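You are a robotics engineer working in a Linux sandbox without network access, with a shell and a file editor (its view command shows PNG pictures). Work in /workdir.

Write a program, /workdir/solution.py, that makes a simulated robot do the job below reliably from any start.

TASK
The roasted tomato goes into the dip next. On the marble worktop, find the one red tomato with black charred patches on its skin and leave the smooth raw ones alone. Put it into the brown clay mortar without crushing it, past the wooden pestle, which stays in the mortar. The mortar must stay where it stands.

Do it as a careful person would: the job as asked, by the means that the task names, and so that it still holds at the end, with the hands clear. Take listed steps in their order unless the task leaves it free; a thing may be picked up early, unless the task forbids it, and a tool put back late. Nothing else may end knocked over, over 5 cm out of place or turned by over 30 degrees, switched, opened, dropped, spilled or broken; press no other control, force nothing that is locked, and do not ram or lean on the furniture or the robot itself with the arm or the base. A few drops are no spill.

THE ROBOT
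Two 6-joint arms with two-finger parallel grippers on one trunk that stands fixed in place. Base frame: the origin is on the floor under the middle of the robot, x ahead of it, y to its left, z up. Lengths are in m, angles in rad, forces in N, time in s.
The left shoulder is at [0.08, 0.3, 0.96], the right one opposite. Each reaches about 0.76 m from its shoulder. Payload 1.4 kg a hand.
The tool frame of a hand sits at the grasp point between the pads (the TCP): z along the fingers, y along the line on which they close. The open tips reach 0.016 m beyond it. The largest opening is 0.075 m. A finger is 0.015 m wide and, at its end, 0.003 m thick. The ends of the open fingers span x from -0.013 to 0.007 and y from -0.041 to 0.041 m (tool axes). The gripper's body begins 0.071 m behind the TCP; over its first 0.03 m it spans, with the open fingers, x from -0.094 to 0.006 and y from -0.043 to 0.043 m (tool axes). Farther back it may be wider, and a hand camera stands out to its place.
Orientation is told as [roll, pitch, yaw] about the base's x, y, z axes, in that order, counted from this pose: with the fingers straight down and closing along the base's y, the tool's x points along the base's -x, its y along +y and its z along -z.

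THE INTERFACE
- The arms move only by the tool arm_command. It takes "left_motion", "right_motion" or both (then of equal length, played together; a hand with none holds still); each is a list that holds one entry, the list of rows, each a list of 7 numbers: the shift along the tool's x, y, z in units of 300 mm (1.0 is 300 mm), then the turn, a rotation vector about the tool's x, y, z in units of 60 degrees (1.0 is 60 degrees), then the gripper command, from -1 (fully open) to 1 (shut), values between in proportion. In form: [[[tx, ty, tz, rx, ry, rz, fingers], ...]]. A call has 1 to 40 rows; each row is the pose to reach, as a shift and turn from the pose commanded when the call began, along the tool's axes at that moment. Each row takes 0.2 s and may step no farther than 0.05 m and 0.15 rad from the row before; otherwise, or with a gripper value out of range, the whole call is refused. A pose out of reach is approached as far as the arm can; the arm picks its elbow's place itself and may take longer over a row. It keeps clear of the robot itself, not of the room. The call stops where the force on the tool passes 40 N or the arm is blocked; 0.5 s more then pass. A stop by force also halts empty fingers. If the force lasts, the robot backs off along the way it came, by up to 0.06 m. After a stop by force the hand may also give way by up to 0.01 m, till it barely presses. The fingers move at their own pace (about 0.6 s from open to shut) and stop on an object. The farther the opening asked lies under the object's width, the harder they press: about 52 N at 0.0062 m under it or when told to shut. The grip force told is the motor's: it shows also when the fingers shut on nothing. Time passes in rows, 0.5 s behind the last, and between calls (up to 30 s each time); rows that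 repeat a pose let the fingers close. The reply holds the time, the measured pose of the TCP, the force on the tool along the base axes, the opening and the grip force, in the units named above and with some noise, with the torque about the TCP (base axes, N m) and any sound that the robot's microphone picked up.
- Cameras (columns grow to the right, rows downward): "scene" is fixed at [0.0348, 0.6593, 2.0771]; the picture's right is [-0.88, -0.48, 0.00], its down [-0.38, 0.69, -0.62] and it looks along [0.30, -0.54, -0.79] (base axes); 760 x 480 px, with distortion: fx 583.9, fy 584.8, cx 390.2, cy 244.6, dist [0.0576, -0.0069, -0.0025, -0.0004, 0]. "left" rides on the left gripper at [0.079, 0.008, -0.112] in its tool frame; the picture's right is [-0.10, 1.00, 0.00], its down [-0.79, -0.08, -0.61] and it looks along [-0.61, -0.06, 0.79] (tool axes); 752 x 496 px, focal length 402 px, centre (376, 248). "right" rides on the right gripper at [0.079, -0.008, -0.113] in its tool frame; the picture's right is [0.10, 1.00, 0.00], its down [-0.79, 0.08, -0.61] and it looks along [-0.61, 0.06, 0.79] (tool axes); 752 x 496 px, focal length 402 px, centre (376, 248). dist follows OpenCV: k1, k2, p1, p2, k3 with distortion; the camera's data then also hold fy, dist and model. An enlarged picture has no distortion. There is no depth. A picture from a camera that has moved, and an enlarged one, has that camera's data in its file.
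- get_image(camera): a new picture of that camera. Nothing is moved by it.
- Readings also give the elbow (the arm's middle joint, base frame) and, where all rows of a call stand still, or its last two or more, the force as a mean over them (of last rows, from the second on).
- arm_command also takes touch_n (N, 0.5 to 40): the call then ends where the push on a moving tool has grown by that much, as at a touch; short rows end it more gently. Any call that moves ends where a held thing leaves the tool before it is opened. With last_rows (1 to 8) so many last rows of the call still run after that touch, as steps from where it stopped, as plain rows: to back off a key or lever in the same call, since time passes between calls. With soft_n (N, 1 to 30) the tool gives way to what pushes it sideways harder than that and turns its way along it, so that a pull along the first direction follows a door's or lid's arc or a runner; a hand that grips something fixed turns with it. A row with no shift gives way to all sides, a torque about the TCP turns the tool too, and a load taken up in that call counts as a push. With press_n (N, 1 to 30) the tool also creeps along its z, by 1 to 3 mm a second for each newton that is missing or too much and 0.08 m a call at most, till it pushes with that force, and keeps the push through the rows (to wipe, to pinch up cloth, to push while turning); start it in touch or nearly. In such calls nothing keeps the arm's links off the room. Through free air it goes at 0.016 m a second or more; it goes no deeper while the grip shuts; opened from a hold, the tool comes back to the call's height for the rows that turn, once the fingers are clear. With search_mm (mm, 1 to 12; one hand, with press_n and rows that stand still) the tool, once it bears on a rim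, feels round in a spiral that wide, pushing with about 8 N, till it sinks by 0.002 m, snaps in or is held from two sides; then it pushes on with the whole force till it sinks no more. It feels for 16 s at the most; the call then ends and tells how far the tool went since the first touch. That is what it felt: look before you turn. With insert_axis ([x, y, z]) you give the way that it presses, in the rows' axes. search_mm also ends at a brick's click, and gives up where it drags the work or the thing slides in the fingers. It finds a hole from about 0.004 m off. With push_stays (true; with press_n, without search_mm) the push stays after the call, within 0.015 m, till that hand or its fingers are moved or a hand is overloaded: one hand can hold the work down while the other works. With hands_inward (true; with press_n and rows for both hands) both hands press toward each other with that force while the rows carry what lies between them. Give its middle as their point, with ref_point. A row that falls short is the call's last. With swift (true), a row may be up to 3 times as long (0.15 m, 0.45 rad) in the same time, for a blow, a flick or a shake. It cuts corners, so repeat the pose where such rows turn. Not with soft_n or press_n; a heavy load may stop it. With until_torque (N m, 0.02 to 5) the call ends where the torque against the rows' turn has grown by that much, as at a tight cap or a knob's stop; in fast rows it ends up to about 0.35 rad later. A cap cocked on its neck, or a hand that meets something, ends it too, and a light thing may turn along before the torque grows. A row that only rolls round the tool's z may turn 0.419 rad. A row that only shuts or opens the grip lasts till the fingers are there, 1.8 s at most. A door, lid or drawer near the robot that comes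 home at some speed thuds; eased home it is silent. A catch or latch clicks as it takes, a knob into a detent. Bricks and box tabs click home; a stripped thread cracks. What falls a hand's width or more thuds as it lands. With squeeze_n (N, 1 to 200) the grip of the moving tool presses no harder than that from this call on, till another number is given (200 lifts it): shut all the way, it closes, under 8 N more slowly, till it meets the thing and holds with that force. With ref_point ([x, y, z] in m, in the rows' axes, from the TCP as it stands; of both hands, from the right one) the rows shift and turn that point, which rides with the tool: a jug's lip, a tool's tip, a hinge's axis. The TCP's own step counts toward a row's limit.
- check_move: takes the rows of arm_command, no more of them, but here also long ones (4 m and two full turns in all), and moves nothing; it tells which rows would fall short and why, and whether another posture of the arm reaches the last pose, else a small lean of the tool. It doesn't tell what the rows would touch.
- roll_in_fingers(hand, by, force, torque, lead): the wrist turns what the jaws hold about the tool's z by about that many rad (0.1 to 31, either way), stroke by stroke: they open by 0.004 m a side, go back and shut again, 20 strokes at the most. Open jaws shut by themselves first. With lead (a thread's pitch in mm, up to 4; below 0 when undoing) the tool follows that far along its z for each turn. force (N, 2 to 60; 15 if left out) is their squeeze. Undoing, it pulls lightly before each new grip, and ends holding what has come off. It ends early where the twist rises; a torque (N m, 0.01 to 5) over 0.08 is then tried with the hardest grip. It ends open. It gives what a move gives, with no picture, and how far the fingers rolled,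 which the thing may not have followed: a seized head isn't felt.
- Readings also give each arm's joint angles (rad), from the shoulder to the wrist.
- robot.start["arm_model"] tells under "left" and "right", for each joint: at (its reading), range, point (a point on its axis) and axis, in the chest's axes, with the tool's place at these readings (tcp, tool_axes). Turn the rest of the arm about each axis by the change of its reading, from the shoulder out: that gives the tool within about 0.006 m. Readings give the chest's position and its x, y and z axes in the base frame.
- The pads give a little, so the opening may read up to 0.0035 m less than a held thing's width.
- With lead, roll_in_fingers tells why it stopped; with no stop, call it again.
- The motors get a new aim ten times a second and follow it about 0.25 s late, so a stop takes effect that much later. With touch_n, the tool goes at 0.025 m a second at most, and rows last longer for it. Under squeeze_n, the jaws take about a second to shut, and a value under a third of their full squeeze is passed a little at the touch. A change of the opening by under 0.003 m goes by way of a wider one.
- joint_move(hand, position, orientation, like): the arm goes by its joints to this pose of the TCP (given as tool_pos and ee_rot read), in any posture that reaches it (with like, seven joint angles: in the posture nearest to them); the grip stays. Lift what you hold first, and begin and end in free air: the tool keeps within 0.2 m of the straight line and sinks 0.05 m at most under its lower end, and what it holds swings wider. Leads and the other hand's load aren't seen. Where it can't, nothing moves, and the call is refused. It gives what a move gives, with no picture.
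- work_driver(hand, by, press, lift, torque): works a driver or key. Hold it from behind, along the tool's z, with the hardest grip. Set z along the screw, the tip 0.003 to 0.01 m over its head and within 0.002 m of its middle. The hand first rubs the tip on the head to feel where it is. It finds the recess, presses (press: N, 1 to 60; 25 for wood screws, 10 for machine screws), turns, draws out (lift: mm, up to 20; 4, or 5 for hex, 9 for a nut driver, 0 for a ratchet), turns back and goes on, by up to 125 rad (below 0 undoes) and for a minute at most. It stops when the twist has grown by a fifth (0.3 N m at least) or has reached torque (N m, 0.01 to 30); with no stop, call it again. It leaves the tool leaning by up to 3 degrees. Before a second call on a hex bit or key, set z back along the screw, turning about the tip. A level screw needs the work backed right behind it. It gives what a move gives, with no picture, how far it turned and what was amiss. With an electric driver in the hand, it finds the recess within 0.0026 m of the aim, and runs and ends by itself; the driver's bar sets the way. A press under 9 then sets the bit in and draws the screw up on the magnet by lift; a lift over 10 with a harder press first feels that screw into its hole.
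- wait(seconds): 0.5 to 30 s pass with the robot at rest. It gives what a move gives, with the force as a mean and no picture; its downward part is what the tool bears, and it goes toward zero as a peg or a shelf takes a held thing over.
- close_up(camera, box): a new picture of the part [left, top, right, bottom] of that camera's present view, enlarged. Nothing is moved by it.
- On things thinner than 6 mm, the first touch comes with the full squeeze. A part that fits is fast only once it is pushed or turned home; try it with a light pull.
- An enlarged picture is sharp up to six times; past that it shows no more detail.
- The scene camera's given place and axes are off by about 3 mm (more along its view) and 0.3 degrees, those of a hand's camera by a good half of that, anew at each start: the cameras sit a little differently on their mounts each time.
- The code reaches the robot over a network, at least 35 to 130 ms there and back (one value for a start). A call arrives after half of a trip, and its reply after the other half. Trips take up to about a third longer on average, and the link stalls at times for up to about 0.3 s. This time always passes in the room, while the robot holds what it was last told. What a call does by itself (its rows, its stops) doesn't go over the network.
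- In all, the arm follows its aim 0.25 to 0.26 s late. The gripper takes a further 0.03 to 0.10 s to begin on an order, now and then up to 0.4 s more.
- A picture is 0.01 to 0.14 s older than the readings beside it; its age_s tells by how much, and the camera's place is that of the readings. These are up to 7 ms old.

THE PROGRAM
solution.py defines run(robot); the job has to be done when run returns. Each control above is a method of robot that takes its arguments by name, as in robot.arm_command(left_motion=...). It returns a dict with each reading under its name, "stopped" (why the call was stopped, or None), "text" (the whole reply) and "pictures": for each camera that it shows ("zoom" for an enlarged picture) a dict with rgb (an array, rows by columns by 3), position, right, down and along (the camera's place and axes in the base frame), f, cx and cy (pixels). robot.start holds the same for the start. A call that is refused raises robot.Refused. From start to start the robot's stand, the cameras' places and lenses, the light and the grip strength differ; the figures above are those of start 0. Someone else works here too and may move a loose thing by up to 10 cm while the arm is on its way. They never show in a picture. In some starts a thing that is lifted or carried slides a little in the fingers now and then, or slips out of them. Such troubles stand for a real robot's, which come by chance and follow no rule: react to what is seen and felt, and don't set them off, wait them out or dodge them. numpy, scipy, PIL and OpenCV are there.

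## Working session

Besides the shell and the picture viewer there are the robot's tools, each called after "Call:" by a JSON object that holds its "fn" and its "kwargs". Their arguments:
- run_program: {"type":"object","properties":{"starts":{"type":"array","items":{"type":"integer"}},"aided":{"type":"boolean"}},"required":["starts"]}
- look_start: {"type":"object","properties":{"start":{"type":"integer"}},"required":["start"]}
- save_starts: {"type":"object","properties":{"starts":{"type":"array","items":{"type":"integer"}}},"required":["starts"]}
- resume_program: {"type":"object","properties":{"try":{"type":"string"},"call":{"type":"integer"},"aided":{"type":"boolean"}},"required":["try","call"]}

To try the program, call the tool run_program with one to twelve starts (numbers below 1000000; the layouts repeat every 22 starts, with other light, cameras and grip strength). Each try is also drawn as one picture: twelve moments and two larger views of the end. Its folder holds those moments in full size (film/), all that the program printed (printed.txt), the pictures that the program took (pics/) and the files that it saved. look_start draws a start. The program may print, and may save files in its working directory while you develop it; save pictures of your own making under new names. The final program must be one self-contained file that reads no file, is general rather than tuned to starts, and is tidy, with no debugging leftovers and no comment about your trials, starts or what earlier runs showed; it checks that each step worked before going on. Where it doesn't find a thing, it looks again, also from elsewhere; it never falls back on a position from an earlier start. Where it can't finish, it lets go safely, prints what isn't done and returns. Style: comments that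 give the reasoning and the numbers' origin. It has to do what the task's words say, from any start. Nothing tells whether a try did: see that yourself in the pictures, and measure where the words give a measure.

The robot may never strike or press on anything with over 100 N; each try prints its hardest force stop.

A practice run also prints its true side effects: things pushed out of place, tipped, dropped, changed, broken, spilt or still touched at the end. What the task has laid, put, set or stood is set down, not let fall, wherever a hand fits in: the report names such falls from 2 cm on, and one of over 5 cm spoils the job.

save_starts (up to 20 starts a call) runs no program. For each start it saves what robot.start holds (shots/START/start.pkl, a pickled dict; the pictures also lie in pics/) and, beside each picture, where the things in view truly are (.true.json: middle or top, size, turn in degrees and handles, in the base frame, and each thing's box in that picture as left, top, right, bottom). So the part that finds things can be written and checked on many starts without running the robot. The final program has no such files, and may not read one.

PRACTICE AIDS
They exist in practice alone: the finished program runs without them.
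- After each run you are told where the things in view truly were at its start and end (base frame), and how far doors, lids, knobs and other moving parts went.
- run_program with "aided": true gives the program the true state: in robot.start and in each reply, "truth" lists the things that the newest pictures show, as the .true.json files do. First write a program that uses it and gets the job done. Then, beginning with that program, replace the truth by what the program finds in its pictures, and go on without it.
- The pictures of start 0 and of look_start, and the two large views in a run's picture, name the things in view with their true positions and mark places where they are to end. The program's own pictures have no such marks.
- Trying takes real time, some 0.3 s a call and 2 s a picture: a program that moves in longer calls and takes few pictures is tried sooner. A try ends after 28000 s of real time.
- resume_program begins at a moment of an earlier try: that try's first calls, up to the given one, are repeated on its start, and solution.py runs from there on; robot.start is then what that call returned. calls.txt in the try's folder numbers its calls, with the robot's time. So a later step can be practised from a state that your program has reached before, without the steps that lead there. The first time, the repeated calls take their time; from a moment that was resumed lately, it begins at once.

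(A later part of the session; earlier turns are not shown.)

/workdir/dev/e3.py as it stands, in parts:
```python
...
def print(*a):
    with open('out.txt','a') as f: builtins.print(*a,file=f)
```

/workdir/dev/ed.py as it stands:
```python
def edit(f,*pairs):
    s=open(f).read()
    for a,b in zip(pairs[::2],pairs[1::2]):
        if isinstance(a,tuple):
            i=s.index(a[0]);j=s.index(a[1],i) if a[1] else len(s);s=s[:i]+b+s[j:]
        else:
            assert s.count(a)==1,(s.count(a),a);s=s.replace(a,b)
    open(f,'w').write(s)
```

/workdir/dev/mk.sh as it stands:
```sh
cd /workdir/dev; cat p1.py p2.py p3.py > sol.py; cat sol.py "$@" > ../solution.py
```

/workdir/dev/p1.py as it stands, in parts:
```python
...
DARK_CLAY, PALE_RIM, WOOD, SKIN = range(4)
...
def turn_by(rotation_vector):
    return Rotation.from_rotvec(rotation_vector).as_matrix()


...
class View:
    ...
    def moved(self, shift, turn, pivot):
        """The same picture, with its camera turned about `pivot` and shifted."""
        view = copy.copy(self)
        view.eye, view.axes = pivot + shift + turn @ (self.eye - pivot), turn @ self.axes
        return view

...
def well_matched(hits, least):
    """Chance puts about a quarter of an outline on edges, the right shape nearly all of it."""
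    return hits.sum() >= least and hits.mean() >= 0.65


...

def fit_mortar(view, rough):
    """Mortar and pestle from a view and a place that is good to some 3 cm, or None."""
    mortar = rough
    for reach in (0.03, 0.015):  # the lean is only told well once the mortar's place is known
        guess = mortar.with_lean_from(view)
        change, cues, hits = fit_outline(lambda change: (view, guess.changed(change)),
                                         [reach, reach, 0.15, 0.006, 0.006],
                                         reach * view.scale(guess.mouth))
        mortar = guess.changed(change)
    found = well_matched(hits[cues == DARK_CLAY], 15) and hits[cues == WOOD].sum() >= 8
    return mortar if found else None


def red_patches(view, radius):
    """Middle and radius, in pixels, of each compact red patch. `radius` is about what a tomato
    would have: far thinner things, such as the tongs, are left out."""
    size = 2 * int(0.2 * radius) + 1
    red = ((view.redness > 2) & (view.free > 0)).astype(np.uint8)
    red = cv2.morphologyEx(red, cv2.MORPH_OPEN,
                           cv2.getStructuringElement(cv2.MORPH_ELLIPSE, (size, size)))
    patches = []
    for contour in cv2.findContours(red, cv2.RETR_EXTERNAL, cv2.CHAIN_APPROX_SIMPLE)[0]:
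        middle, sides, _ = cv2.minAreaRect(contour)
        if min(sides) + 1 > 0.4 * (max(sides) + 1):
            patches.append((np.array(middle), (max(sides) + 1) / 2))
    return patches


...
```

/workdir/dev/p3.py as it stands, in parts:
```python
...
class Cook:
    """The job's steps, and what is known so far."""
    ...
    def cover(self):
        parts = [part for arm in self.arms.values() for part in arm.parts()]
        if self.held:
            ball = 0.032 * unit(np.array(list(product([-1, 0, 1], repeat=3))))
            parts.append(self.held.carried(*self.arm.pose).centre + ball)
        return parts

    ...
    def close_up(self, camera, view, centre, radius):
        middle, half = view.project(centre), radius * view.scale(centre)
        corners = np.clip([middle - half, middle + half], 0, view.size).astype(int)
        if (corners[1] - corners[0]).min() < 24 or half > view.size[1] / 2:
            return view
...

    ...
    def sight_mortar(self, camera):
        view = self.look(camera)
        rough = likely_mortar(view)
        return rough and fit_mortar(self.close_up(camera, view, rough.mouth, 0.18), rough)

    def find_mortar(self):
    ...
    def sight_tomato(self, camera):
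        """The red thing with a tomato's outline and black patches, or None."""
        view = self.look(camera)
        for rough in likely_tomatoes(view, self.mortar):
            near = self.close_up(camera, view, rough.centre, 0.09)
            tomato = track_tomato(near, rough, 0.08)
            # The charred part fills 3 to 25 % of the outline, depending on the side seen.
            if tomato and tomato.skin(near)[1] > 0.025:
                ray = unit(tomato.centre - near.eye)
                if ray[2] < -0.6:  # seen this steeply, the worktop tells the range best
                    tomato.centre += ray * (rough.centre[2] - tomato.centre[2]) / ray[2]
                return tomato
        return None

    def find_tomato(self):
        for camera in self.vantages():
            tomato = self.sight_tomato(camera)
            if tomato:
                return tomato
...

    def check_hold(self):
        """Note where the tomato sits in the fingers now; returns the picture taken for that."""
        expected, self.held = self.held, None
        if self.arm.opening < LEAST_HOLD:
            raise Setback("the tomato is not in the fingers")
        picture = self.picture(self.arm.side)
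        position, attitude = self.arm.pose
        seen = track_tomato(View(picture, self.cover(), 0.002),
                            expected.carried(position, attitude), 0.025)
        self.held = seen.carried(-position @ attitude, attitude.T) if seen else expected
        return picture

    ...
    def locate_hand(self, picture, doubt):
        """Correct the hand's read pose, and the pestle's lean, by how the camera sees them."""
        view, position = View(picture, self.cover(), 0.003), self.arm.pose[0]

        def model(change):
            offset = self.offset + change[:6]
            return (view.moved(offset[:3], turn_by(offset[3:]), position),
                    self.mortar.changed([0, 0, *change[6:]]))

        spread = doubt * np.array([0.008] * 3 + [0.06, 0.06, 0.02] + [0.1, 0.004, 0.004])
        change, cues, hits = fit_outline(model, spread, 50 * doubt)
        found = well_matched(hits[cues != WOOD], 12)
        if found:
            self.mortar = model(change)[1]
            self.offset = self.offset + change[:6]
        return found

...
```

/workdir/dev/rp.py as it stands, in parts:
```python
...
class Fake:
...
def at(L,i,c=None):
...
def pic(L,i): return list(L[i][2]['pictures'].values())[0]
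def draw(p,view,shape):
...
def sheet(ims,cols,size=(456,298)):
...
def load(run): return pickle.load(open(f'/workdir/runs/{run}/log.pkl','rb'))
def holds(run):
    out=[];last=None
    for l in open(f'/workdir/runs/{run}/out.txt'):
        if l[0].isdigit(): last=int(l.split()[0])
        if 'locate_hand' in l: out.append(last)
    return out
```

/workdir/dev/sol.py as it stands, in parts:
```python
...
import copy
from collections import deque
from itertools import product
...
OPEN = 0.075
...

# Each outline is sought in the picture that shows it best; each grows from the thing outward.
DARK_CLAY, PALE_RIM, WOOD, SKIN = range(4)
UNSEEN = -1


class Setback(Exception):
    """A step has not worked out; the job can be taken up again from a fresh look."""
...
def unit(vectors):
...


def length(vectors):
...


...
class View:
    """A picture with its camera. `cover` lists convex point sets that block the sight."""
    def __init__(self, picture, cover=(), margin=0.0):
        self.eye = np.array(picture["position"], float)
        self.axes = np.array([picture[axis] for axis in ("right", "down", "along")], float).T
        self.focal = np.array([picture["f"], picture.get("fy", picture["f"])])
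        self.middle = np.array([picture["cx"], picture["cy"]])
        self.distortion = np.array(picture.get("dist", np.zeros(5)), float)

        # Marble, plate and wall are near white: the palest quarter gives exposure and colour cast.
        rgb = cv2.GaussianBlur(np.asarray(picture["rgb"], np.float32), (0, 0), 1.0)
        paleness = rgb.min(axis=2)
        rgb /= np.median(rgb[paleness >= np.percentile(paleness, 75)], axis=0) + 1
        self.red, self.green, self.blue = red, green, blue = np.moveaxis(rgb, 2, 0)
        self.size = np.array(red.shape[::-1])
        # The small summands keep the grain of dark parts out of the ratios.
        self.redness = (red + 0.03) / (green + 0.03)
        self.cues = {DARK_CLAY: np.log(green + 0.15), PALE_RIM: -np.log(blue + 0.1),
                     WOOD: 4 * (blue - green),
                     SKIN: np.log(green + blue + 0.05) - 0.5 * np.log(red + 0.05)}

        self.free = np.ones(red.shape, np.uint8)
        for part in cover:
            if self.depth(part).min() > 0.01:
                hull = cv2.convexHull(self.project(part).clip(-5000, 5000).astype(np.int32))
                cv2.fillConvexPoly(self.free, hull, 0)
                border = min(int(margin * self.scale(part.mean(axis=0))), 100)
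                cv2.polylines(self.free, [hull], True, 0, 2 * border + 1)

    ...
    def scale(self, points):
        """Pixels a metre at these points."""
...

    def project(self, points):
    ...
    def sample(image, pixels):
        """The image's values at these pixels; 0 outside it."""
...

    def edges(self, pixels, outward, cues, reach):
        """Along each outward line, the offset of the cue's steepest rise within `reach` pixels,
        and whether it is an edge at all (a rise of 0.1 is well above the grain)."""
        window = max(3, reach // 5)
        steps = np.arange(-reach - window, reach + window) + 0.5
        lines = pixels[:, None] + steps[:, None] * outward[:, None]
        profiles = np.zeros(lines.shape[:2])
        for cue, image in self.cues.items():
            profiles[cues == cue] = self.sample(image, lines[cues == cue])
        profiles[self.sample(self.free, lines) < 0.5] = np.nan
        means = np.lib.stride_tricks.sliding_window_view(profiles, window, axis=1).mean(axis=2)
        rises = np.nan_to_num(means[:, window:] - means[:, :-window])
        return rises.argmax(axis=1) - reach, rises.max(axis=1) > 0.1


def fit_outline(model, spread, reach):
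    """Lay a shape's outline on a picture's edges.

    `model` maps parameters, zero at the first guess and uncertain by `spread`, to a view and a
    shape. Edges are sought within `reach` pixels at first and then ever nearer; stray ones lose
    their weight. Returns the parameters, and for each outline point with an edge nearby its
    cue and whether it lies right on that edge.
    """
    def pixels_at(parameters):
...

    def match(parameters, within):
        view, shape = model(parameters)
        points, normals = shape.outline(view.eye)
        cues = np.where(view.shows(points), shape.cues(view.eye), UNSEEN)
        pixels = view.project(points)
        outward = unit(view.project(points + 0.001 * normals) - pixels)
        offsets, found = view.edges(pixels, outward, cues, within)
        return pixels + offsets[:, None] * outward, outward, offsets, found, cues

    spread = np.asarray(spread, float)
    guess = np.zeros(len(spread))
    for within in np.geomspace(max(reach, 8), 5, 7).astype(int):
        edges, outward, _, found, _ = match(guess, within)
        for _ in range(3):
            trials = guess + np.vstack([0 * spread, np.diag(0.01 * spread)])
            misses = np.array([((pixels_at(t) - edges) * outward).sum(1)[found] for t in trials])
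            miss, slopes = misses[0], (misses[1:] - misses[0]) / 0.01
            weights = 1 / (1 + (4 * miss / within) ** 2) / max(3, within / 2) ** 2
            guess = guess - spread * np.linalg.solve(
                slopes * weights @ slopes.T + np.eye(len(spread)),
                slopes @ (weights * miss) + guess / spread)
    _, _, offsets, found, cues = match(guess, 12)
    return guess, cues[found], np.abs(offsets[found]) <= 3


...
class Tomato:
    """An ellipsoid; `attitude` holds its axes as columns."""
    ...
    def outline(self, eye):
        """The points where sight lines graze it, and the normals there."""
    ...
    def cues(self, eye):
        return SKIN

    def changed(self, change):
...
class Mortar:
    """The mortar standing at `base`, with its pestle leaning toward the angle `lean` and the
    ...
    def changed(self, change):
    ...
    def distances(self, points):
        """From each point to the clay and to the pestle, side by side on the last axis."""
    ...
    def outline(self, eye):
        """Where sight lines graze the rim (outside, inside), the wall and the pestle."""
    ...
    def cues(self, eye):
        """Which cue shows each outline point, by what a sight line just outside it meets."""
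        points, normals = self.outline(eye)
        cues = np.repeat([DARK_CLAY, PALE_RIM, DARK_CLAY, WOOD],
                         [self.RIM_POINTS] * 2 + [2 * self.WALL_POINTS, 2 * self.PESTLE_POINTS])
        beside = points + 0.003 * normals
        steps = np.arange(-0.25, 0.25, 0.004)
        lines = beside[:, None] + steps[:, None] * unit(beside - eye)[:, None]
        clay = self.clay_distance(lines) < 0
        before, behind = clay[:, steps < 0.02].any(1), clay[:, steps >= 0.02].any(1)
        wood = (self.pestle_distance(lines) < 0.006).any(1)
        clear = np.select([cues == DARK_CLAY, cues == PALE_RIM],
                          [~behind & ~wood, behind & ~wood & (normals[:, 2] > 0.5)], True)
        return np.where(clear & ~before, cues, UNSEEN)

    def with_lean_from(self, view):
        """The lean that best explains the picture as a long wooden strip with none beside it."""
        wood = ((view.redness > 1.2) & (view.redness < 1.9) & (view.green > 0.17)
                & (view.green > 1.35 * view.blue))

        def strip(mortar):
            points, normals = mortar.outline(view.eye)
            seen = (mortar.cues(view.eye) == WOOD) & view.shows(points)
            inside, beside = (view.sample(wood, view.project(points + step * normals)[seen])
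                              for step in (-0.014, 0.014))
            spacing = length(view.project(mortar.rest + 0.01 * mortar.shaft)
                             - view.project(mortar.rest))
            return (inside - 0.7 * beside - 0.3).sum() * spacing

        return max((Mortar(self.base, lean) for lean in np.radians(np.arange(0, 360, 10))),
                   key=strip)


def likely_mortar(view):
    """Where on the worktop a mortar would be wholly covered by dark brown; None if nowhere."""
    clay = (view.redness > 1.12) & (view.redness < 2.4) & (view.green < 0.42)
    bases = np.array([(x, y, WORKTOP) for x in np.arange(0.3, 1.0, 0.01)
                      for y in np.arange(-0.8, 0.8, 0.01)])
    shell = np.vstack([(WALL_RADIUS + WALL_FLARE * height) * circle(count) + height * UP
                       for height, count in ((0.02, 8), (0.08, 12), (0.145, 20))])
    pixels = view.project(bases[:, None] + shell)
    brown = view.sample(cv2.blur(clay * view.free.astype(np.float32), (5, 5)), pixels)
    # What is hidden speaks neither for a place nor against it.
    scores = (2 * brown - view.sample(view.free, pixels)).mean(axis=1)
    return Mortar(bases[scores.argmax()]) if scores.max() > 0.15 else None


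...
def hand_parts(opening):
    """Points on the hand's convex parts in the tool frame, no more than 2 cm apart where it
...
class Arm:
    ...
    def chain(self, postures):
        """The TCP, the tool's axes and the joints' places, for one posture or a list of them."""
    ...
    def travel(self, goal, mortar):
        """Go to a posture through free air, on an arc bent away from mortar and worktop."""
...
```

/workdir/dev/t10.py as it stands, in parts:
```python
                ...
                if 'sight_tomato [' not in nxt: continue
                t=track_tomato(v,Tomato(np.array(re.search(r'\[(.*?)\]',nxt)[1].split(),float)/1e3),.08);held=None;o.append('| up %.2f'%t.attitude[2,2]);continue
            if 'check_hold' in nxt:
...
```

View /workdir/runs/014_start18/film.png

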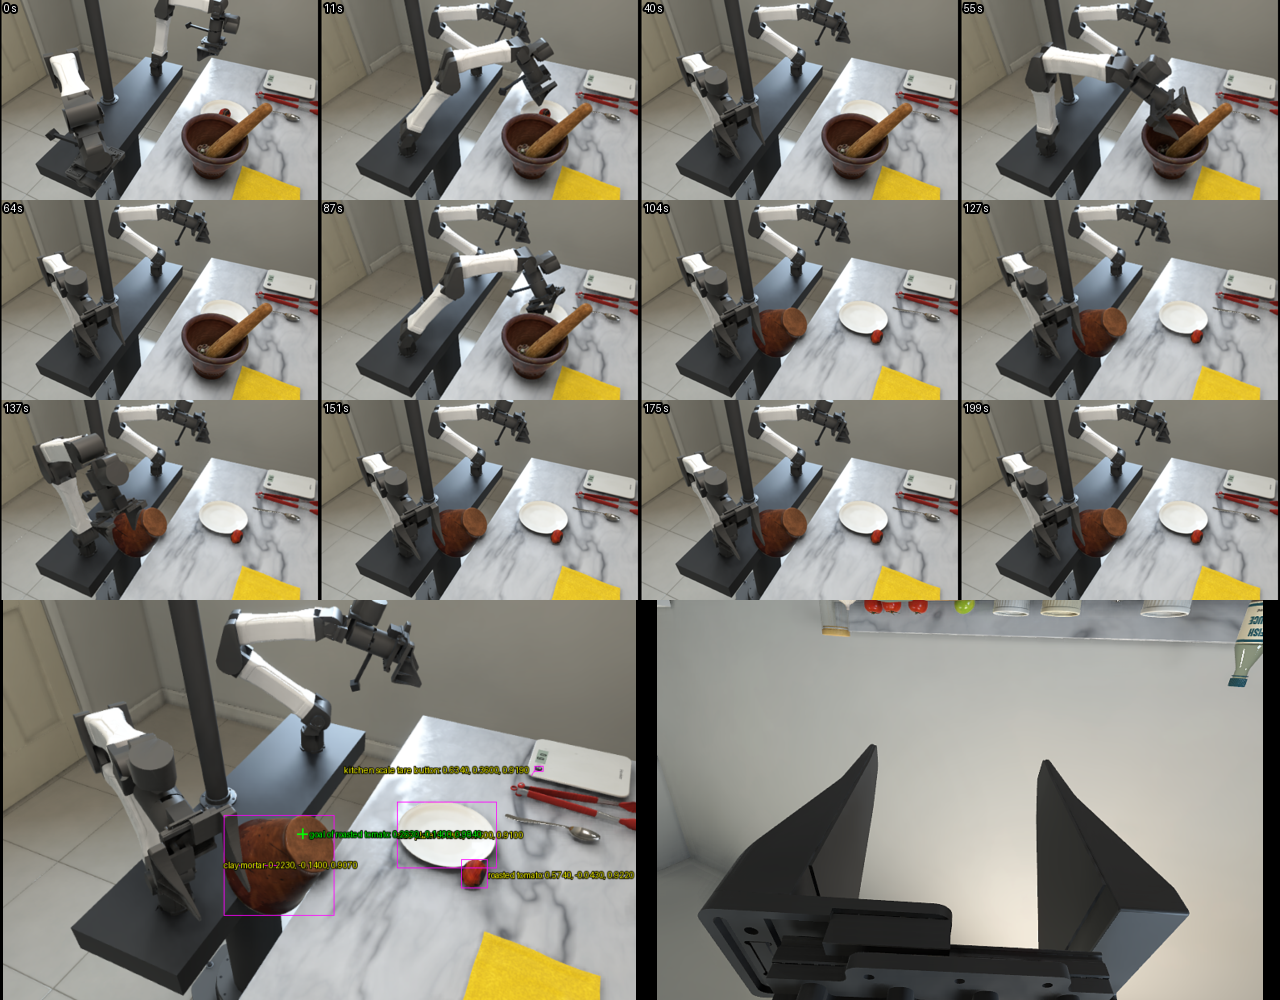

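```bash
cd /workdir/dev; cat > t13.py <<'E'
from rp import *
L=load('014_start18');c=at(L,66);a=c.arm;M=Mortar(np.r_[.5213,-.2003,.9],np.radians(25),np.r_[-.0045,.0025,0])
got=[]
a.follow=lambda p,pace:got.append(p)
a.travel(a.folded,M)
P=np.vstack([a.joints,*got]);hand=np.vstack(hand_parts(OPEN))
def g(P):
    p,R,_=a.chain(P);pts=p[:,None]+hand@R.transpose(0,2,1);return M.distances(pts).min(1)*1e3,p
print(g(P)[0]);print(g(P)[1][:8]*1e3)
D=np.vstack([np.linspace(x,y,8,endpoint=False) for x,y in zip(P,P[1:])]);print(g(D)[0][:64])
print(L[66][2]['text'][:600])
E
python t13.py; grep -v 'get_image' ../runs/014_start12/out.txt | head -40 | cut -c1-130
```

```text
[  5.1  10.6  17.2  37.9  83.7 123.6 149.7 168.5 183.9 193.9 198.2 197.  191.7 183.8 175.5 169.1 167. ]
[[ 511.9  -37.6  996. ]
 [ 527.5  -90.9 1046.3]
 [ 531.6 -146.  1093. ]
 [ 524.8 -199.6 1134.7]
 [ 508.7 -248.8 1170. ]
 [ 485.9 -291.6 1198.2]
 [ 459.1 -327.  1218.8]
 [ 431.  -354.8 1231.7]]
[  5.1   1.6  -3.1  -7.6  -5.3  -4.6  -4.8   3.5  10.6  18.3  21.2  18.7  15.   10.    8.5  11.4  17.2  23.6  30.7  32.   30.6  30.6  32.   34.3  37.9  42.3  47.3  52.7  58.2  64.1  70.4  76.9  83.7
  90.1  96.6 101.2 105.4 109.7 114.2 118.8 123.6 127.9 132.2 136.6 139.9 142.1 144.5 147.1 149.7 151.9 154.1 156.4 158.8 161.2 163.6 166.  168.5 170.4 172.2 174.1 176.1 178.  179.9 181.9]
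clock: 103.6
left_tool_pos: [0.289, 0.4096, 1.0831]
left_ee_rot: [0.005, -1.236, 0.442]
left_wrist_force: [-1.4, 0.7, 0.3]
left_wrist_torque: [-0.04, 0.0, -0.01]
left_grip_width: 0.0751
left_gripper_force: 0.0
left_joint angles: [-0.445, -0.948, 0.0, 2.395, 0.459, 1.574, -0.002]
left_elbow: [-0.1151, 0.216, 1.114]
right_tool_pos: [0.2883, -0.4108, 1.085]
right_ee_rot: [0.017, -1.246, -0.473]
right_wrist_force: [0.1, 1.8, 1.4]
right_wrist_torque: [0.06, 0.0, -0.07]
right_grip_width: 0.0748
right_gripper_force: 0.0
right_joint angles: [-0.452, -0.955, 0.0, 2.398, 0.452, 1.573, 0.007]
right_elbow
1 joint_move right 0 t 1.4 [ 288.3 -411.  1085.3] [ -0. -71. -26.] F [-1. -2.  2.] 0.0749 
2 joint_move left 0 t 2.8 [ 288.4  411.3 1085.5] [  1. -71.  25.] F [1. 0. 3.] 0.0749 
4 close_up {'camera': 'scene', 'box': [221, 146, 429, 354]}
   # sight_mortar None 1.0s
6 close_up {'camera': 'scene', 'box': [221, 146, 429, 354]}
   # sight_mortar None 1.0s
7 arm_command right 18 t 9.1 [ 234.2 -121.7 1129.4] [  0. -28.  46.] F [-0. -2. -2.] 0.0749 
   # sight_mortar None 0.9s
9 arm_command right 6 t 11.7 [ 297.5 -227.2 1129.9] [ -0. -28.  17.] F [ 0.  2. -0.] 0.0749 
11 close_up {'camera': 'right', 'box': [72, 91, 432, 451]}
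   # sight_mortar None 1.1s
12 arm_command right 8 t 15.0 [ 297.3 -373.2 1129.9] [ -0. -28. -17.] F [-0.  1. -3.] 0.0749 
14 close_up {'camera': 'right', 'box': [373, 76, 752, 471]}
   # sight_mortar None 1.0s
15 arm_command right 10 t 18.7 [ 288.7 -410.5 1084.5] [ -1. -71. -25.] F [0. 1. 3.] 0.0749 
16 arm_command left 18 t 22.9 [ 233.8  121.4 1129.7] [  0. -28. -46.] F [ 1.  2. -3.] 0.0749 
18 close_up {'camera': 'left', 'box': [245, 194, 500, 449]}
   # sight_mortar None 1.0s
19 arm_command left 6 t 25.7 [ 297.9  225.6 1130.4] [  0. -28. -17.] F [ 1. -2.  2.] 0.0749 
21 close_up {'camera': 'left', 'box': [0, 187, 233, 463]}
   # sight_mortar None 1.0s
22 arm_command left 8 t 28.9 [ 298.1  374.  1130.7] [  0. -28.  18.] F [ 0. -1.  0.] 0.0749 
   # sight_mortar None 0.2s
24 arm_command left 10 t 31.7 [ 287.7  409.9 1084.6] [  0. -71.  25.] F [ 1. -1.  3.] 0.0749 
26 close_up {'camera': 'scene', 'box': [221, 146, 429, 354]}
   # sight_mortar None 1.0s
28 close_up {'camera': 'scene', 'box': [221, 146, 429, 354]}
   # sight_mortar (array([ 513.4, -249.4,  900. ]), 13, array([3.3, 2. , 0. ])) 0.8s
30 close_up {'camera': 'scene', 'box': [264, 367, 385, 480]}
   # track (array([494.2,   9.7, 923.8]), [0.7, 0.16])
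   # sight_tomato [494.5   8.2 922. ] 0.4s
31 arm_command right 27 t 40.3 [ 456.   -19.5 1013.8] [  0. -26.  35.] F [-3. -3. -1.] 0.0749 
   # track (array([502.6,  18.2, 932.6]), [0.81, 0.1])
33 arm_command right 6 t 42.4 [480.2   1.6 983.9] [  0. -25.  36.] F [3. 0. 1.] 0.0749 
   # track (array([500.5,  17.5, 932.8]), [0.82, 0.1])
35 arm_command right 6 t 44.8 [491.9  11.2 941.5] [  0. -25.  35.] F [-9. -7. -3.] 0.0749 
   # track (array([498.3,  16.6, 931.9]), [0.88, 0.08])
37 arm_command right 2 t 45.9 [494.8  13.2 932.3] [  0. -26.  35.] F [3. 2. 2.] 0.0749 
   # track (array([498. ,  15.7, 932. ]), [0.89, 0.07])
39 arm_command right 7 t 49.4 [494.5  14.2 932. ] [  0. -25.  35.] F [8. 5. 5.] 0.0499 
```

```bash
cd /workdir/dev; cat > t14.py <<'E'
from rp import *
run=sys.argv[1];L=load(run);ims=[]
for i in map(int,sys.argv[2:]):
    c=at(L,i);v0=View(pic(L,i-1),c.cover(),.003);rough=likely_mortar(v0);view=View(pic(L,i),c.cover(),.003)
    mortar=rough;print(i,'rough',rough.base*1e3)
    for reach in (0.03, 0.015):
        guess = mortar.with_lean_from(view)
        change, cues, hits = fit_outline(lambda change: (view, guess.changed(change)),[reach, reach, 0.15, 0.006, 0.006],reach * view.scale(guess.mouth))
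        mortar = guess.changed(change)
        print('  ',round(np.degrees(guess.lean)),mortar.base*1e3,round(np.degrees(mortar.lean)),[(int(hits[cues==k].sum()),int((cues==k).sum())) for k in range(3)])
    ims.append(draw(pic(L,i),view,mortar))
sheet(ims,2,(684,446))
E
python t14.py 014_start12 4 28 11 18
```

```text
4 rough [ 520. -260.  900.]
   0 [ 513.4 -249.5  900. ] 11 [(56, 63), (11, 11), (6, 20)]
   0 [ 513.4 -249.5  900. ] 11 [(56, 63), (11, 11), (6, 19)]
28 rough [ 520. -260.  900.]
   0 [ 513.7 -249.3  900. ] 22 [(56, 63), (11, 11), (19, 22)]
   0 [ 513.4 -249.4  900. ] 13 [(54, 62), (11, 11), (8, 19)]
11 rough [ 580. -250.  900.]
   30 [ 535.6 -249.7  900. ] 25 [(25, 54), (6, 16), (13, 13)]
   20 [ 535.1 -249.5  900. ] 25 [(26, 54), (4, 16), (13, 13)]
18 rough [ 510. -220.  900.]
   20 [ 502.4 -220.2  900. ] 22 [(11, 45), (16, 16), (15, 19)]
   70 [ 503.6 -224.8  900. ] 69 [(8, 43), (16, 17), (12, 20)]
```

View /workdir/view/a.png

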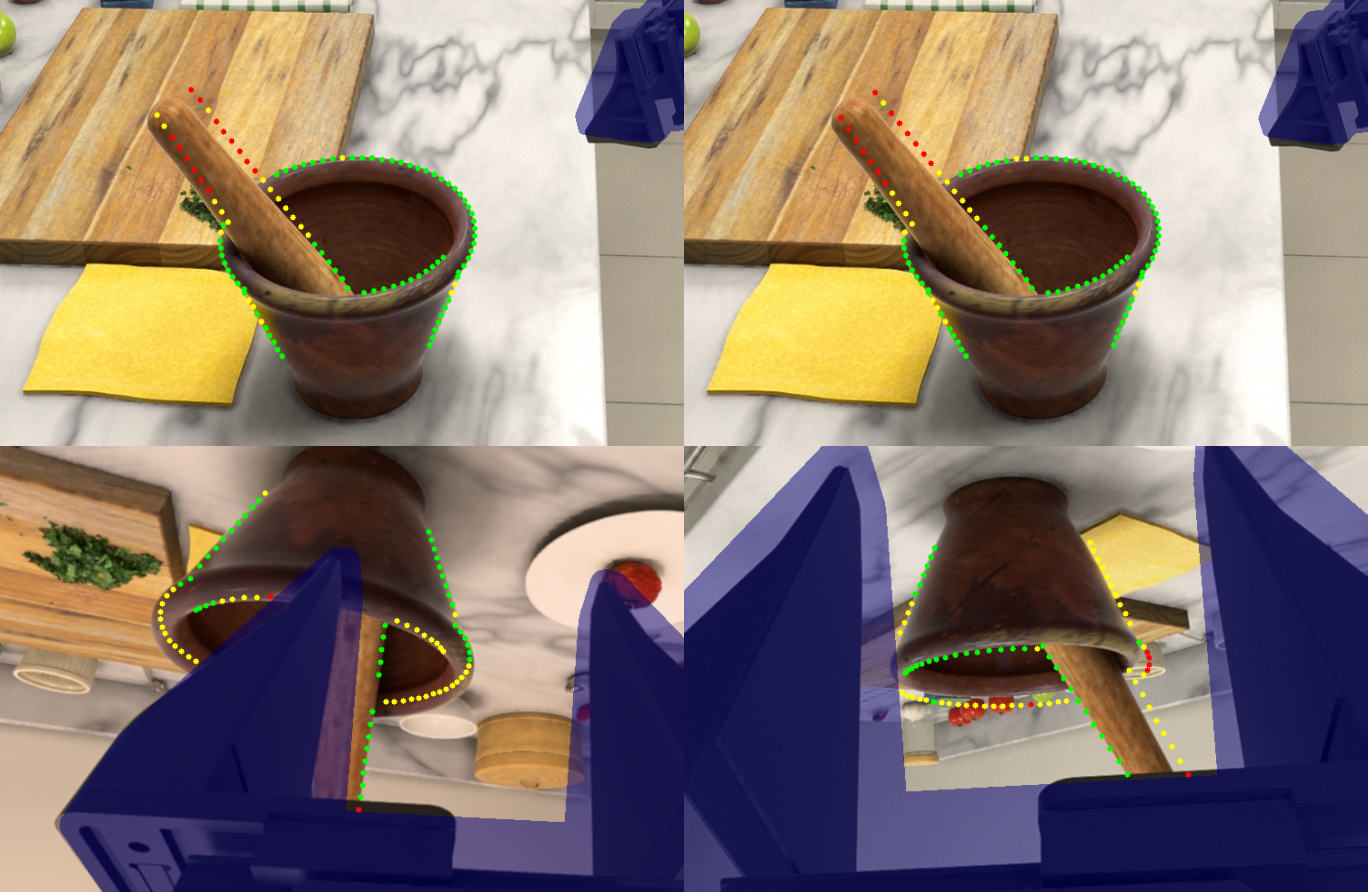

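```bash
cd /workdir/dev; nproc; ls ../shots | wc -l; python - <<'E'
from ed import edit
edit('p1.py',('def fit_mortar(','def red_patches('),'''def fit_mortar(view, rough, wobble):
    """Mortar and pestle from a view and a place that is good to some 3 cm, or None.
    `wobble` is the angle by which the camera's own attitude may be off."""
    def fit(guess, view, reach):
        def model(change):
            return view.moved(0, turn_by([*change[5:], 0]), view.eye), guess.changed(change)

        change, cues, hits = fit_outline(model, [reach, reach, 0.15, 0.006, 0.006, wobble, wobble],
                                         reach * view.scale(guess.mouth))
        matched = well_matched(hits[cues == DARK_CLAY], 15)
        return (*model(change), hits[cues == WOOD].sum() if matched else 0)

    view, mortar, _ = fit(rough.with_lean_from(view), view, 0.03)
    # The lean is only told well once the mortar's place is known. Before the wooden board its
    # colour misleads, so the leans on either side are tried too, and the edges decide.
    leans = mortar.with_lean_from(view).lean + np.radians([0, -20, 20, -40, 40])
    fits = [fit(Mortar(mortar.base, lean), view, 0.015) for lean in leans]
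    _, mortar, pestle_hits = max(fits, key=lambda result: result[2])
    return mortar if pestle_hits >= 8 else None


''','''    return None




def shows''','''    return None


def shows''')
edit('p3.py','''        return rough and fit_mortar(self.close_up(camera, view, rough.mouth, 0.18), rough)
''','''        wobble = np.radians(0.3 if camera == "scene" else 4)  # from the robot's data
        return rough and fit_mortar(self.close_up(camera, view, rough.mouth, 0.18), rough, wobble)
''')
E
sh mk.sh dbg.py; cat > t15.py <<'E'
import os;os.environ['OMP_NUM_THREADS']='1';os.environ['OPENBLAS_NUM_THREADS']='1'
from rp import *
import time
from multiprocessing import Pool
cv2.setNumThreads(1)
def one(run):
    L=load(run);out=[];seen=0
    for i,l in enumerate(L):
        if l[0]!='close_up' or L[i-1][0]!='get_image': continue
        cam=l[1]['camera']
        if cam=='scene' and seen: continue
        if cam!='scene' and run!='014_start12': continue
        seen=1
        c=at(L,i);v0=View(pic(L,i-1),c.cover(),.003);rough=likely_mortar(v0);view=View(pic(L,i),c.cover(),.003)
        t=time.process_time();m=rough and fit_mortar(view,rough,np.radians(.3 if cam=='scene' else 4))
        out.append(f"{run[:3]}.{run[9:]}{cam[0]} "+(f"{m.base[0]*1e3:.0f},{m.base[1]*1e3:.0f},{np.degrees(m.lean)%360:.0f}" if m else 'NONE'))
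    return out
if __name__=='__main__':
    runs=sorted(f.split('/')[3] for f in glob.glob('/workdir/runs/01*/log.pkl'))
    print(' | '.join(sum(Pool(4).map(one,runs),[])))
E
time python t15.py
```

```text
2
40
010.0s 570,-198,24 | 010.1s 521,-247,25 | 010.10s 516,-249,25 | 010.13s 518,-196,25 | 010.15s 522,-203,25 | 010.16s 527,-193,25 | 010.17s 528,-204,24 | 010.3s 567,-199,25 | 010.5s 520,-204,25 | 010.7s 521,-247,24 | 011.0s 570,-198,24 | 011.11s 523,-194,25 | 011.14s 518,-201,25 | 011.25s 569,-195,25 | 011.29s 523,-245,24 | 011.38s 513,-200,23 | 012.1s 521,-247,25 | 012.2s 522,-201,25 | 012.3s 567,-199,25 | 012.4s 518,-257,24 | 012.5s 520,-204,25 | 012.6s 571,-201,25 | 013.40s 515,-197,25 | 013.41s 517,-201,25 | 013.42s 523,-203,24 | 013.43s 524,-197,25 | 013.44s 573,-195,25 | 013.45s 521,-250,25 | 013.46s 528,-199,24 | 013.47s 570,-195,23 | 013.48s 517,-242,24 | 013.49s 511,-207,25 | 013.50s 574,-202,24 | 013.51s 526,-251,89 | 014.12s 513,-247,42 | 014.12r 519,-253,24 | 014.12r 518,-256,24 | 014.12l 529,-254,30 | 014.12l NONE | 014.12r 519,-253,24 | 014.12r 519,-256,25 | 014.12l 529,-250,24 | 014.12l NONE | 014.18s 520,-198,25 | 014.19s 518,-199,24 | 014.20s 520,-202,26 | 014.21s 521,-199,25 | 014.7s 521,-247,24 | 014.8s 523,-197,25 | 014.9s 566,-201,26
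real	0m37.397s
user	1m5.887s
sys	0m2.092s
```

```bash
cd /workdir/dev; cat > t14.py <<'E'
from rp import *
ims=[]
for run in sys.argv[1:]:
    L=load(run);i=[i for i,l in enumerate(L) if l[0]=='close_up'][0]
    c=at(L,i);v0=View(pic(L,i-1),c.cover(),.003);rough=likely_mortar(v0);view=View(pic(L,i),c.cover(),.003)
    m=fit_mortar(view,rough,.005);print(run,round(np.degrees(m.with_lean_from(view).lean)))
    for lean in range(-20,100,10):
        guess=Mortar(m.base,np.radians(lean));reach=.015
        change, cues, hits = fit_outline(lambda change: (view, guess.changed(change)),[reach, reach, 0.15, 0.006, 0.006],reach * view.scale(guess.mouth))
        mo=guess.changed(change);print('  ',lean,round(np.degrees(mo.lean)),mo.astray[:2]*1e3,hits[cues==WOOD].sum(),(cues==WOOD).sum(),(mo.cues(view.eye)==WOOD).sum())
    t=Mortar(m.base,np.radians(24.6))
    ims+=[draw(pic(L,i),view,m),draw(pic(L,i),view,t),cv2.cvtColor((view.cues[WOOD]*150+230).clip(0,255).astype(np.uint8),8)]
sheet(ims,3)
E
python t14.py 014_start12 013_start51
```

```text
014_start12 0
   -20 -18 [1.6 0.8] 3 12 37
   -10 -6 [5.9 2.9] 4 15 33
   0 11 [3.3 1.9] 6 19 33
   10 23 [0.9 0.3] 19 21 33
   20 26 [1.2 0.5] 18 23 33
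   30 33 [ 0.4 -0.3] 20 22 33
   40 40 [ 0.4 -0.5] 21 24 33
   50 46 [1.3 0.3] 15 24 33
   60 47 [0.8 0. ] 15 24 33
   70 49 [ 0.5 -0.1] 16 27 33
   80 80 [0. 0.] 0 1 32
   90 91 [-0. -0.] 0 2 32
013_start51 30
   -20 -17 [-0.8 -0.9] 5 11 44
   -10 -10 [-1.4 -1.7] 4 13 43
   0 20 [3.1 4.3] 13 28 39
   10 25 [1.9 2.9] 22 27 38
   20 25 [2.  3.1] 22 27 38
   30 25 [2.  3.2] 22 27 38
   40 26 [2.2 3.5] 22 27 38
   50 26 [2.3 3.6] 23 27 38
   60 58 [0.  0.2] 7 14 35
   70 89 [4.3 4.3] 26 30 36
   80 90 [4.2 4.1] 25 30 36
   90 90 [4.2 4. ] 24 30 36
```

View /workdir/view/a.png

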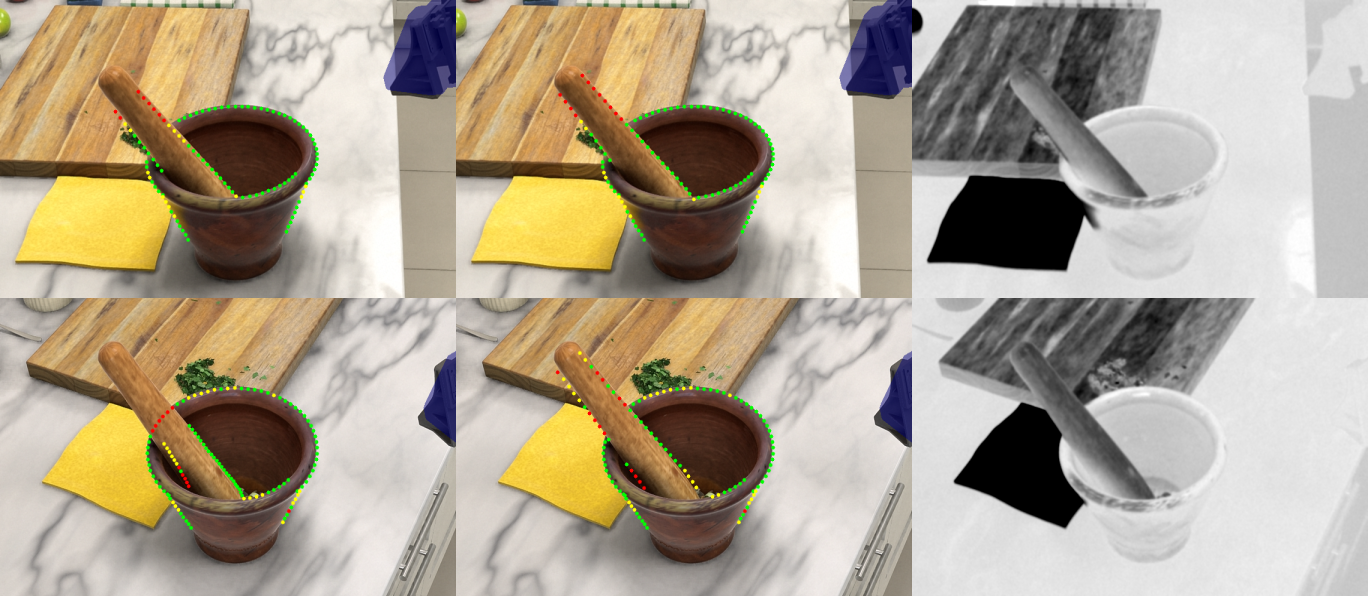

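```bash
cd /workdir/dev; cp p1.py p1_old.py; cp p3.py p3_old.py; cp p2.py p2_old.py; cp sol.py sol_old.py; python - <<'E'
from ed import edit
edit('p1.py',
'''# Each outline is sought in the picture that shows it best; each grows from the thing outward.
DARK_CLAY, PALE_RIM, WOOD, SKIN = range(4)
''','''# Cues are mixes of the colour channels that rise from a thing to what lies behind it: the mortar
# is darker than the room, its rim paler than its inside, the pestle yellower than that inside,
# and pestle and tomato are both darker and redder than worktop, plate and board.
DARK, PALE, YELLOW, RUDDY = range(4)
''',
'''        self.cues = {DARK_CLAY: np.log(green + 0.15), PALE_RIM: -np.log(blue + 0.1),
                     WOOD: 4 * (blue - green),
                     SKIN: np.log''','''        self.cues = {DARK: np.log(green + 0.15), PALE: -np.log(blue + 0.1),
                     YELLOW: 4 * (blue - green),
                     RUDDY: np.log''',
('    def edges(','def fit_outline'),'''    def edges(self, shape, reach):
        """Seek the steepest rise of the cue within `reach` pixels across a shape's outline."""
        points, normals = shape.outline(self.eye)
        cues = np.where(self.shows(points), shape.cues(self.eye), UNSEEN)
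        pixels = self.project(points)
        outward = unit(self.project(points + 0.001 * normals) - pixels)
        window = max(3, reach // 5)
        steps = np.arange(-reach - window, reach + window) + 0.5
        lines = pixels[:, None] + steps[:, None] * outward[:, None]
        profiles = np.zeros(lines.shape[:2])
        for cue, image in self.cues.items():
            profiles[cues == cue] = self.sample(image, lines[cues == cue])
        profiles[self.sample(self.free, lines) < 0.5] = np.nan
        means = np.lib.stride_tricks.sliding_window_view(profiles, window, axis=1).mean(axis=2)
        rises = np.nan_to_num(means[:, window:] - means[:, :-window])
        offsets = rises.argmax(axis=1) - reach
        return Edges(pixels + offsets[:, None] * outward, outward, offsets, rises.max(axis=1), cues)


''',
('    def match(parameters','    spread = np.asarray'),'',
'''        edges, outward, _, found, _ = match(guess, within)
''','''        edges = View.edges(*model(guess), within)
        found = edges.rises > LEAST_RISE
''',
'''            misses = np.array([((pixels_at(t) - edges) * outward).sum(1)[found] for t in trials])
''','''            misses = np.array([((pixels_at(trial) - edges.pixels) * edges.outward).sum(1)[found]
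                               for trial in trials])
''',
'''    _, _, offsets, found, cues = match(guess, 12)
    return guess, cues[found], np.abs(offsets[found]) <= 3
''','''    edges = View.edges(*model(guess), 12)
    found = edges.rises > LEAST_RISE
    return guess, edges.cues[found], np.abs(edges.offsets[found]) <= 3
''',
'UNSEEN = -1\n','''UNSEEN = -1
LEAST_RISE = 0.1  # of a cue at an edge; well above the cameras' grain
Edges = namedtuple("Edges", "pixels outward offsets rises cues")
''',
'import deque','import deque, namedtuple',
'        return SKIN','        return RUDDY',
'np.repeat([DARK_CLAY, PALE_RIM, DARK_CLAY, WOOD],','np.repeat([DARK, PALE, DARK, YELLOW],',
'''        clear = np.select([cues == DARK_CLAY, cues == PALE_RIM],''','''        cues[(cues == YELLOW) & ~behind] = RUDDY
        clear = np.select([cues == DARK, cues == PALE],''',
('    def with_lean_from','def likely_mortar'),'''    def with_lean_from(self, view):
        """The lean that lays the longest stretch of the pestle's outline along edges of wood.
        The length counts in pixels, as two leans may differ only by their foreshortening."""
        wood = ((view.redness > 1.2) & (view.redness < 1.9) & (view.green > 0.17)
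                & (view.green > 1.35 * view.blue))
        scale = view.scale(self.mouth)

        def evidence(mortar):
            edges = view.edges(mortar, int(0.003 * scale) + 1)
            edged = ((edges.rises / (2 * LEAST_RISE)).clip(0, 1)
                     * view.sample(wood, edges.pixels - 0.014 * scale * edges.outward))
            spacing = length(view.project(mortar.rest + 0.01 * mortar.shaft)
                             - view.project(mortar.rest))
            return (edged[edges.cues >= YELLOW] - 0.4).sum() * spacing

        return max((Mortar(self.base, lean) for lean in np.radians(np.arange(0, 360, 6))),
                   key=evidence)


''',
('def fit_mortar(','def red_patches('),'''def fit_mortar(view, rough, wobble):
    """Mortar and pestle from a view and a place that is good to some 3 cm, or None.
    `wobble` is the angle by which the camera may be tilted against its data."""
    def model(change):
        return view.moved(0, turn_by([*change[5:], 0]), view.eye), guess.changed(change)

    mortar = rough
    for reach in (0.03, 0.012):  # the lean is only told well once the mortar's place is known
        guess = mortar.with_lean_from(view)
        change, cues, hits = fit_outline(model, [reach, reach, 0.15, 0.006, 0.006, wobble, wobble],
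                                         reach * view.scale(guess.mouth))
        view, mortar = model(change)
    found = well_matched(hits[cues == DARK], 15) and hits[cues >= YELLOW].sum() >= 8
    return mortar if found else None


''')
edit('p3.py','hits[cues != WOOD]','hits[cues <= PALE]')
E
sh mk.sh dbg.py; grep -n 'WOOD\|DARK_CLAY\|SKIN\|PALE_RIM' sol.py; time python t15.py
```

```text
010.0s 570,-198,24 | 010.1s 521,-247,25 | 010.10s 516,-249,25 | 010.13s 517,-196,25 | 010.15s 522,-203,25 | 010.16s 527,-192,24 | 010.17s 528,-203,24 | 010.3s 567,-199,25 | 010.5s 520,-203,25 | 010.7s 522,-247,24 | 011.0s 570,-198,24 | 011.11s 523,-193,25 | 011.14s 518,-201,25 | 011.25s 570,-195,25 | 011.29s 523,-244,25 | 011.38s 514,-201,24 | 012.1s 521,-247,25 | 012.2s 522,-202,24 | 012.3s 567,-199,25 | 012.4s 518,-257,24 | 012.5s 520,-204,25 | 012.6s 572,-201,25 | 013.40s 515,-197,25 | 013.41s 517,-201,25 | 013.42s 523,-203,24 | 013.43s 524,-197,25 | 013.44s 574,-195,25 | 013.45s 521,-250,25 | 013.46s 528,-199,25 | 013.47s 570,-195,24 | 013.48s 517,-242,24 | 013.49s 511,-206,25 | 013.50s 574,-202,24 | 013.51s 525,-250,25 | 014.12s 513,-248,27 | 014.12r 519,-253,24 | 014.12r 518,-256,25 | 014.12l 530,-250,23 | 014.12l NONE | 014.12r 519,-253,24 | 014.12r 519,-256,24 | 014.12l 529,-250,23 | 014.12l NONE | 014.18s 520,-198,25 | 014.19s 518,-199,25 | 014.20s 521,-202,25 | 014.21s 521,-199,25 | 014.7s 522,-247,24 | 014.8s 523,-197,25 | 014.9s 566,-200,25
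real	0m33.209s
user	0m57.915s
sys	0m1.643s
```

Call:
{"fn": "save_starts", "kwargs": {"starts": [200,201,202,203,204,205,206,207,208,209,210,211,212,213,214,215,216,217,218,219]}}

```text
shots/200: start.pkl, pics/000_scene.true.json, pics/000_right.true.json, pics/000_left.true.json
shots/201: start.pkl, pics/000_scene.true.json, pics/000_right.true.json, pics/000_left.true.json
shots/202: start.pkl, pics/000_scene.true.json, pics/000_right.true.json, pics/000_left.true.json
shots/203: start.pkl, pics/000_scene.true.json, pics/000_right.true.json, pics/000_left.true.json
shots/204: start.pkl, pics/000_scene.true.json, pics/000_right.true.json, pics/000_left.true.json
shots/205: start.pkl, pics/000_scene.true.json, pics/000_right.true.json, pics/000_left.true.json
shots/206: start.pkl, pics/000_scene.true.json, pics/000_right.true.json, pics/000_left.true.json
shots/207: start.pkl, pics/000_scene.true.json, pics/000_right.true.json, pics/000_left.true.json
shots/208: start.pkl, pics/000_scene.true.json, pics/000_right.true.json, pics/000_left.true.json
shots/209: start.pkl, pics/000_scene.true.json, pics/000_right.true.json, pics/000_left.true.json
shots/210: start.pkl, pics/000_scene.true.json, pics/000_right.true.json, pics/000_left.true.json
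shots/211: start.pkl, pics/000_scene.true.json, pics/000_right.true.json, pics/000_left.true.json
shots/212: start.pkl, pics/000_scene.true.json, pics/000_right.true.json, pics/000_left.true.json
shots/213: start.pkl, pics/000_scene.true.json, pics/000_right.true.json, pics/000_left.true.json
shots/214: start.pkl, pics/000_scene.true.json, pics/000_right.true.json, pics/000_left.true.json
shots/215: start.pkl, pics/000_scene.true.json, pics/000_right.true.json, pics/000_left.true.json
shots/216: start.pkl, pics/000_scene.true.json, pics/000_right.true.json, pics/000_left.true.json
shots/217: start.pkl, pics/000_scene.true.json, pics/000_right.true.json, pics/000_left.true.json
shots/218: start.pkl, pics/000_scene.true.json, pics/000_right.true.json, pics/000_left.true.json
shots/219: start.pkl, pics/000_scene.true.json, pics/000_right.true.json, pics/000_left.true.json
```

```bash
cd /workdir/dev; cat > t16.py <<'E'
import os;os.environ['OMP_NUM_THREADS']='1';os.environ['OPENBLAS_NUM_THREADS']='1'
from rp import *
import re
from multiprocessing import Pool
cv2.setNumThreads(1)
num=lambda s:np.array(s.replace(',',' ').split(),float)
def one(run):
    L=load(run);T=open(f'/workdir/runs/{run}/out.txt').read();c=Cook(Fake(L));last=0;out=[]
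    for l in T.splitlines():
        if l[0].isdigit(): last=int(l.split()[0])
        if 'sight_mortar (' in l and not out:
            a=re.findall(r'\[(.*?)\]',l);c.mortar=Mortar(num(a[0])/1e3,np.radians(int(re.search(r'\), (-?\d+),',l)[1])),num(a[1])/1e3)
        if 'check_hold' in l: c.held=Tomato(num(re.findall(r'\[(.*?)\]',l)[0])/1e3)
        if 'locate_hand' in l:
            a=re.findall(r'\[(.*?)\]',l);at(L,last,c);ok=c.locate_hand(pic(L,last),.5 if out else 1.)
            out.append(f"{'' if ok else '!'}{length(c.offset[:3]*1e3-num(a[0])):.1f}/{np.degrees(c.mortar.lean):.0f}")
    return run[9:]+' '+' '.join(out)
if __name__=='__main__':
    runs=sorted(f.split('/')[3] for p in sys.argv[1:] for f in glob.glob(f'/workdir/runs/{p}*/log.pkl'))
    print(' | '.join(Pool(2).map(one,runs)))
E
python t16.py 010 013; ls ../shots/0 ../shots/0/pics; head -c 600 ../shots/0/pics/*scene*.true.json
```

```text
0 0.2/25 0.0/26 0.1/25 0.1/25 | 1 0.2/28 0.2/28 !0.2/28 0.1/26 | 10 0.3/26 0.1/26 0.1/25 0.1/25 | 13 0.1/25 0.1/26 0.1/25 0.1/25 | 15 0.8/24 0.1/24 0.1/24 0.1/24 | 16 0.2/25 0.0/25 0.1/25 0.1/25 | 17 0.1/21 0.1/21 0.1/21 0.0/21 | 3 0.3/23 0.1/23 0.1/24 0.1/24 | 5 0.1/26 0.1/27 0.1/27 0.1/27 | 7 0.4/26 0.1/25 !0.1/25 0.4/23 | 40 0.3/26 0.1/27 0.1/27 0.1/27 | 41 0.2/28 0.1/27 0.1/26 0.6/26 | 42 0.1/24 0.0/25 0.1/24 0.1/24 | 43 0.3/25 0.0/25 0.1/25 0.3/25 | 44 0.2/25 0.1/25 0.1/25 0.1/25 | 45 0.1/29 0.1/26 !3.8/26 0.3/25 | 46 0.1/24 0.0/24 0.1/24 0.1/23 | 47 0.2/22 0.1/23 0.1/23 0.1/23 | 48 0.3/27 0.1/24 0.1/24 0.1/24 | 49 0.5/28 0.2/27 0.1/26 0.0/27 | 50 0.3/25 0.1/24 0.1/24 0.1/24 | 51 0.1/22 0.1/22 0.1/21 0.1/21
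../shots/0:
pics
start.pkl

../shots/0/pics:
000_left.json
000_left.png
000_left.true.json
000_right.json
000_right.png
000_right.true.json
000_scene.json
000_scene.png
000_scene.true.json
{"time_s": 0.0, "things": [{"name": "roasted tomato", "centre": [0.55, 0.059, 0.925], "size": [0.058, 0.048, 0.038], "yaw": -90.0, "tilt": 0, "foot_top_z": [0.906, 0.945], "box": [309, 281, 332, 303]}, {"name": "clay mortar", "centre": [0.57, -0.2, 0.981], "size": [0.212, 0.212, 0.162], "yaw": -90.0, "tilt": 0, "foot_top_z": [0.9, 1.062], "box": [324, 150, 410, 239]}, {"name": "top drawer", "centre": [0.597, -0.4, 0.779], "handles": [[0.352, -0.4, 0.797]], "moves": "slides", "axis": [-1.0, 0.0, 0.0], "now": 0.0, "shut_open": [0.0, 0.475], "box": [452, 226, 471, 252]}, {"name": "side plate", "c
```

Call:
{"fn": "save_starts", "kwargs": {"starts": [220,221,222,223,224,225,226,227,228,229,230,231,232,233,234,235,236,237,238,239]}}

```text
shots/220: start.pkl, pics/000_scene.true.json, pics/000_right.true.json, pics/000_left.true.json
shots/221: start.pkl, pics/000_scene.true.json, pics/000_right.true.json, pics/000_left.true.json
shots/222: start.pkl, pics/000_scene.true.json, pics/000_right.true.json, pics/000_left.true.json
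shots/223: start.pkl, pics/000_scene.true.json, pics/000_right.true.json, pics/000_left.true.json
shots/224: start.pkl, pics/000_scene.true.json, pics/000_right.true.json, pics/000_left.true.json
shots/225: start.pkl, pics/000_scene.true.json, pics/000_right.true.json, pics/000_left.true.json
shots/226: start.pkl, pics/000_scene.true.json, pics/000_right.true.json, pics/000_left.true.json
shots/227: start.pkl, pics/000_scene.true.json, pics/000_right.true.json, pics/000_left.true.json
shots/228: start.pkl, pics/000_scene.true.json, pics/000_right.true.json, pics/000_left.true.json
shots/229: start.pkl, pics/000_scene.true.json, pics/000_right.true.json, pics/000_left.true.json
shots/230: start.pkl, pics/000_scene.true.json, pics/000_right.true.json, pics/000_left.true.json
shots/231: start.pkl, pics/000_scene.true.json, pics/000_right.true.json, pics/000_left.true.json
shots/232: start.pkl, pics/000_scene.true.json, pics/000_right.true.json, pics/000_left.true.json
shots/233: start.pkl, pics/000_scene.true.json, pics/000_right.true.json, pics/000_left.true.json
shots/234: start.pkl, pics/000_scene.true.json, pics/000_right.true.json, pics/000_left.true.json
shots/235: start.pkl, pics/000_scene.true.json, pics/000_right.true.json, pics/000_left.true.json
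shots/236: start.pkl, pics/000_scene.true.json, pics/000_right.true.json, pics/000_left.true.json
shots/237: start.pkl, pics/000_scene.true.json, pics/000_right.true.json, pics/000_left.true.json
shots/238: start.pkl, pics/000_scene.true.json, pics/000_right.true.json, pics/000_left.true.json
shots/239: start.pkl, pics/000_scene.true.json, pics/000_right.true.json, pics/000_left.true.json
```

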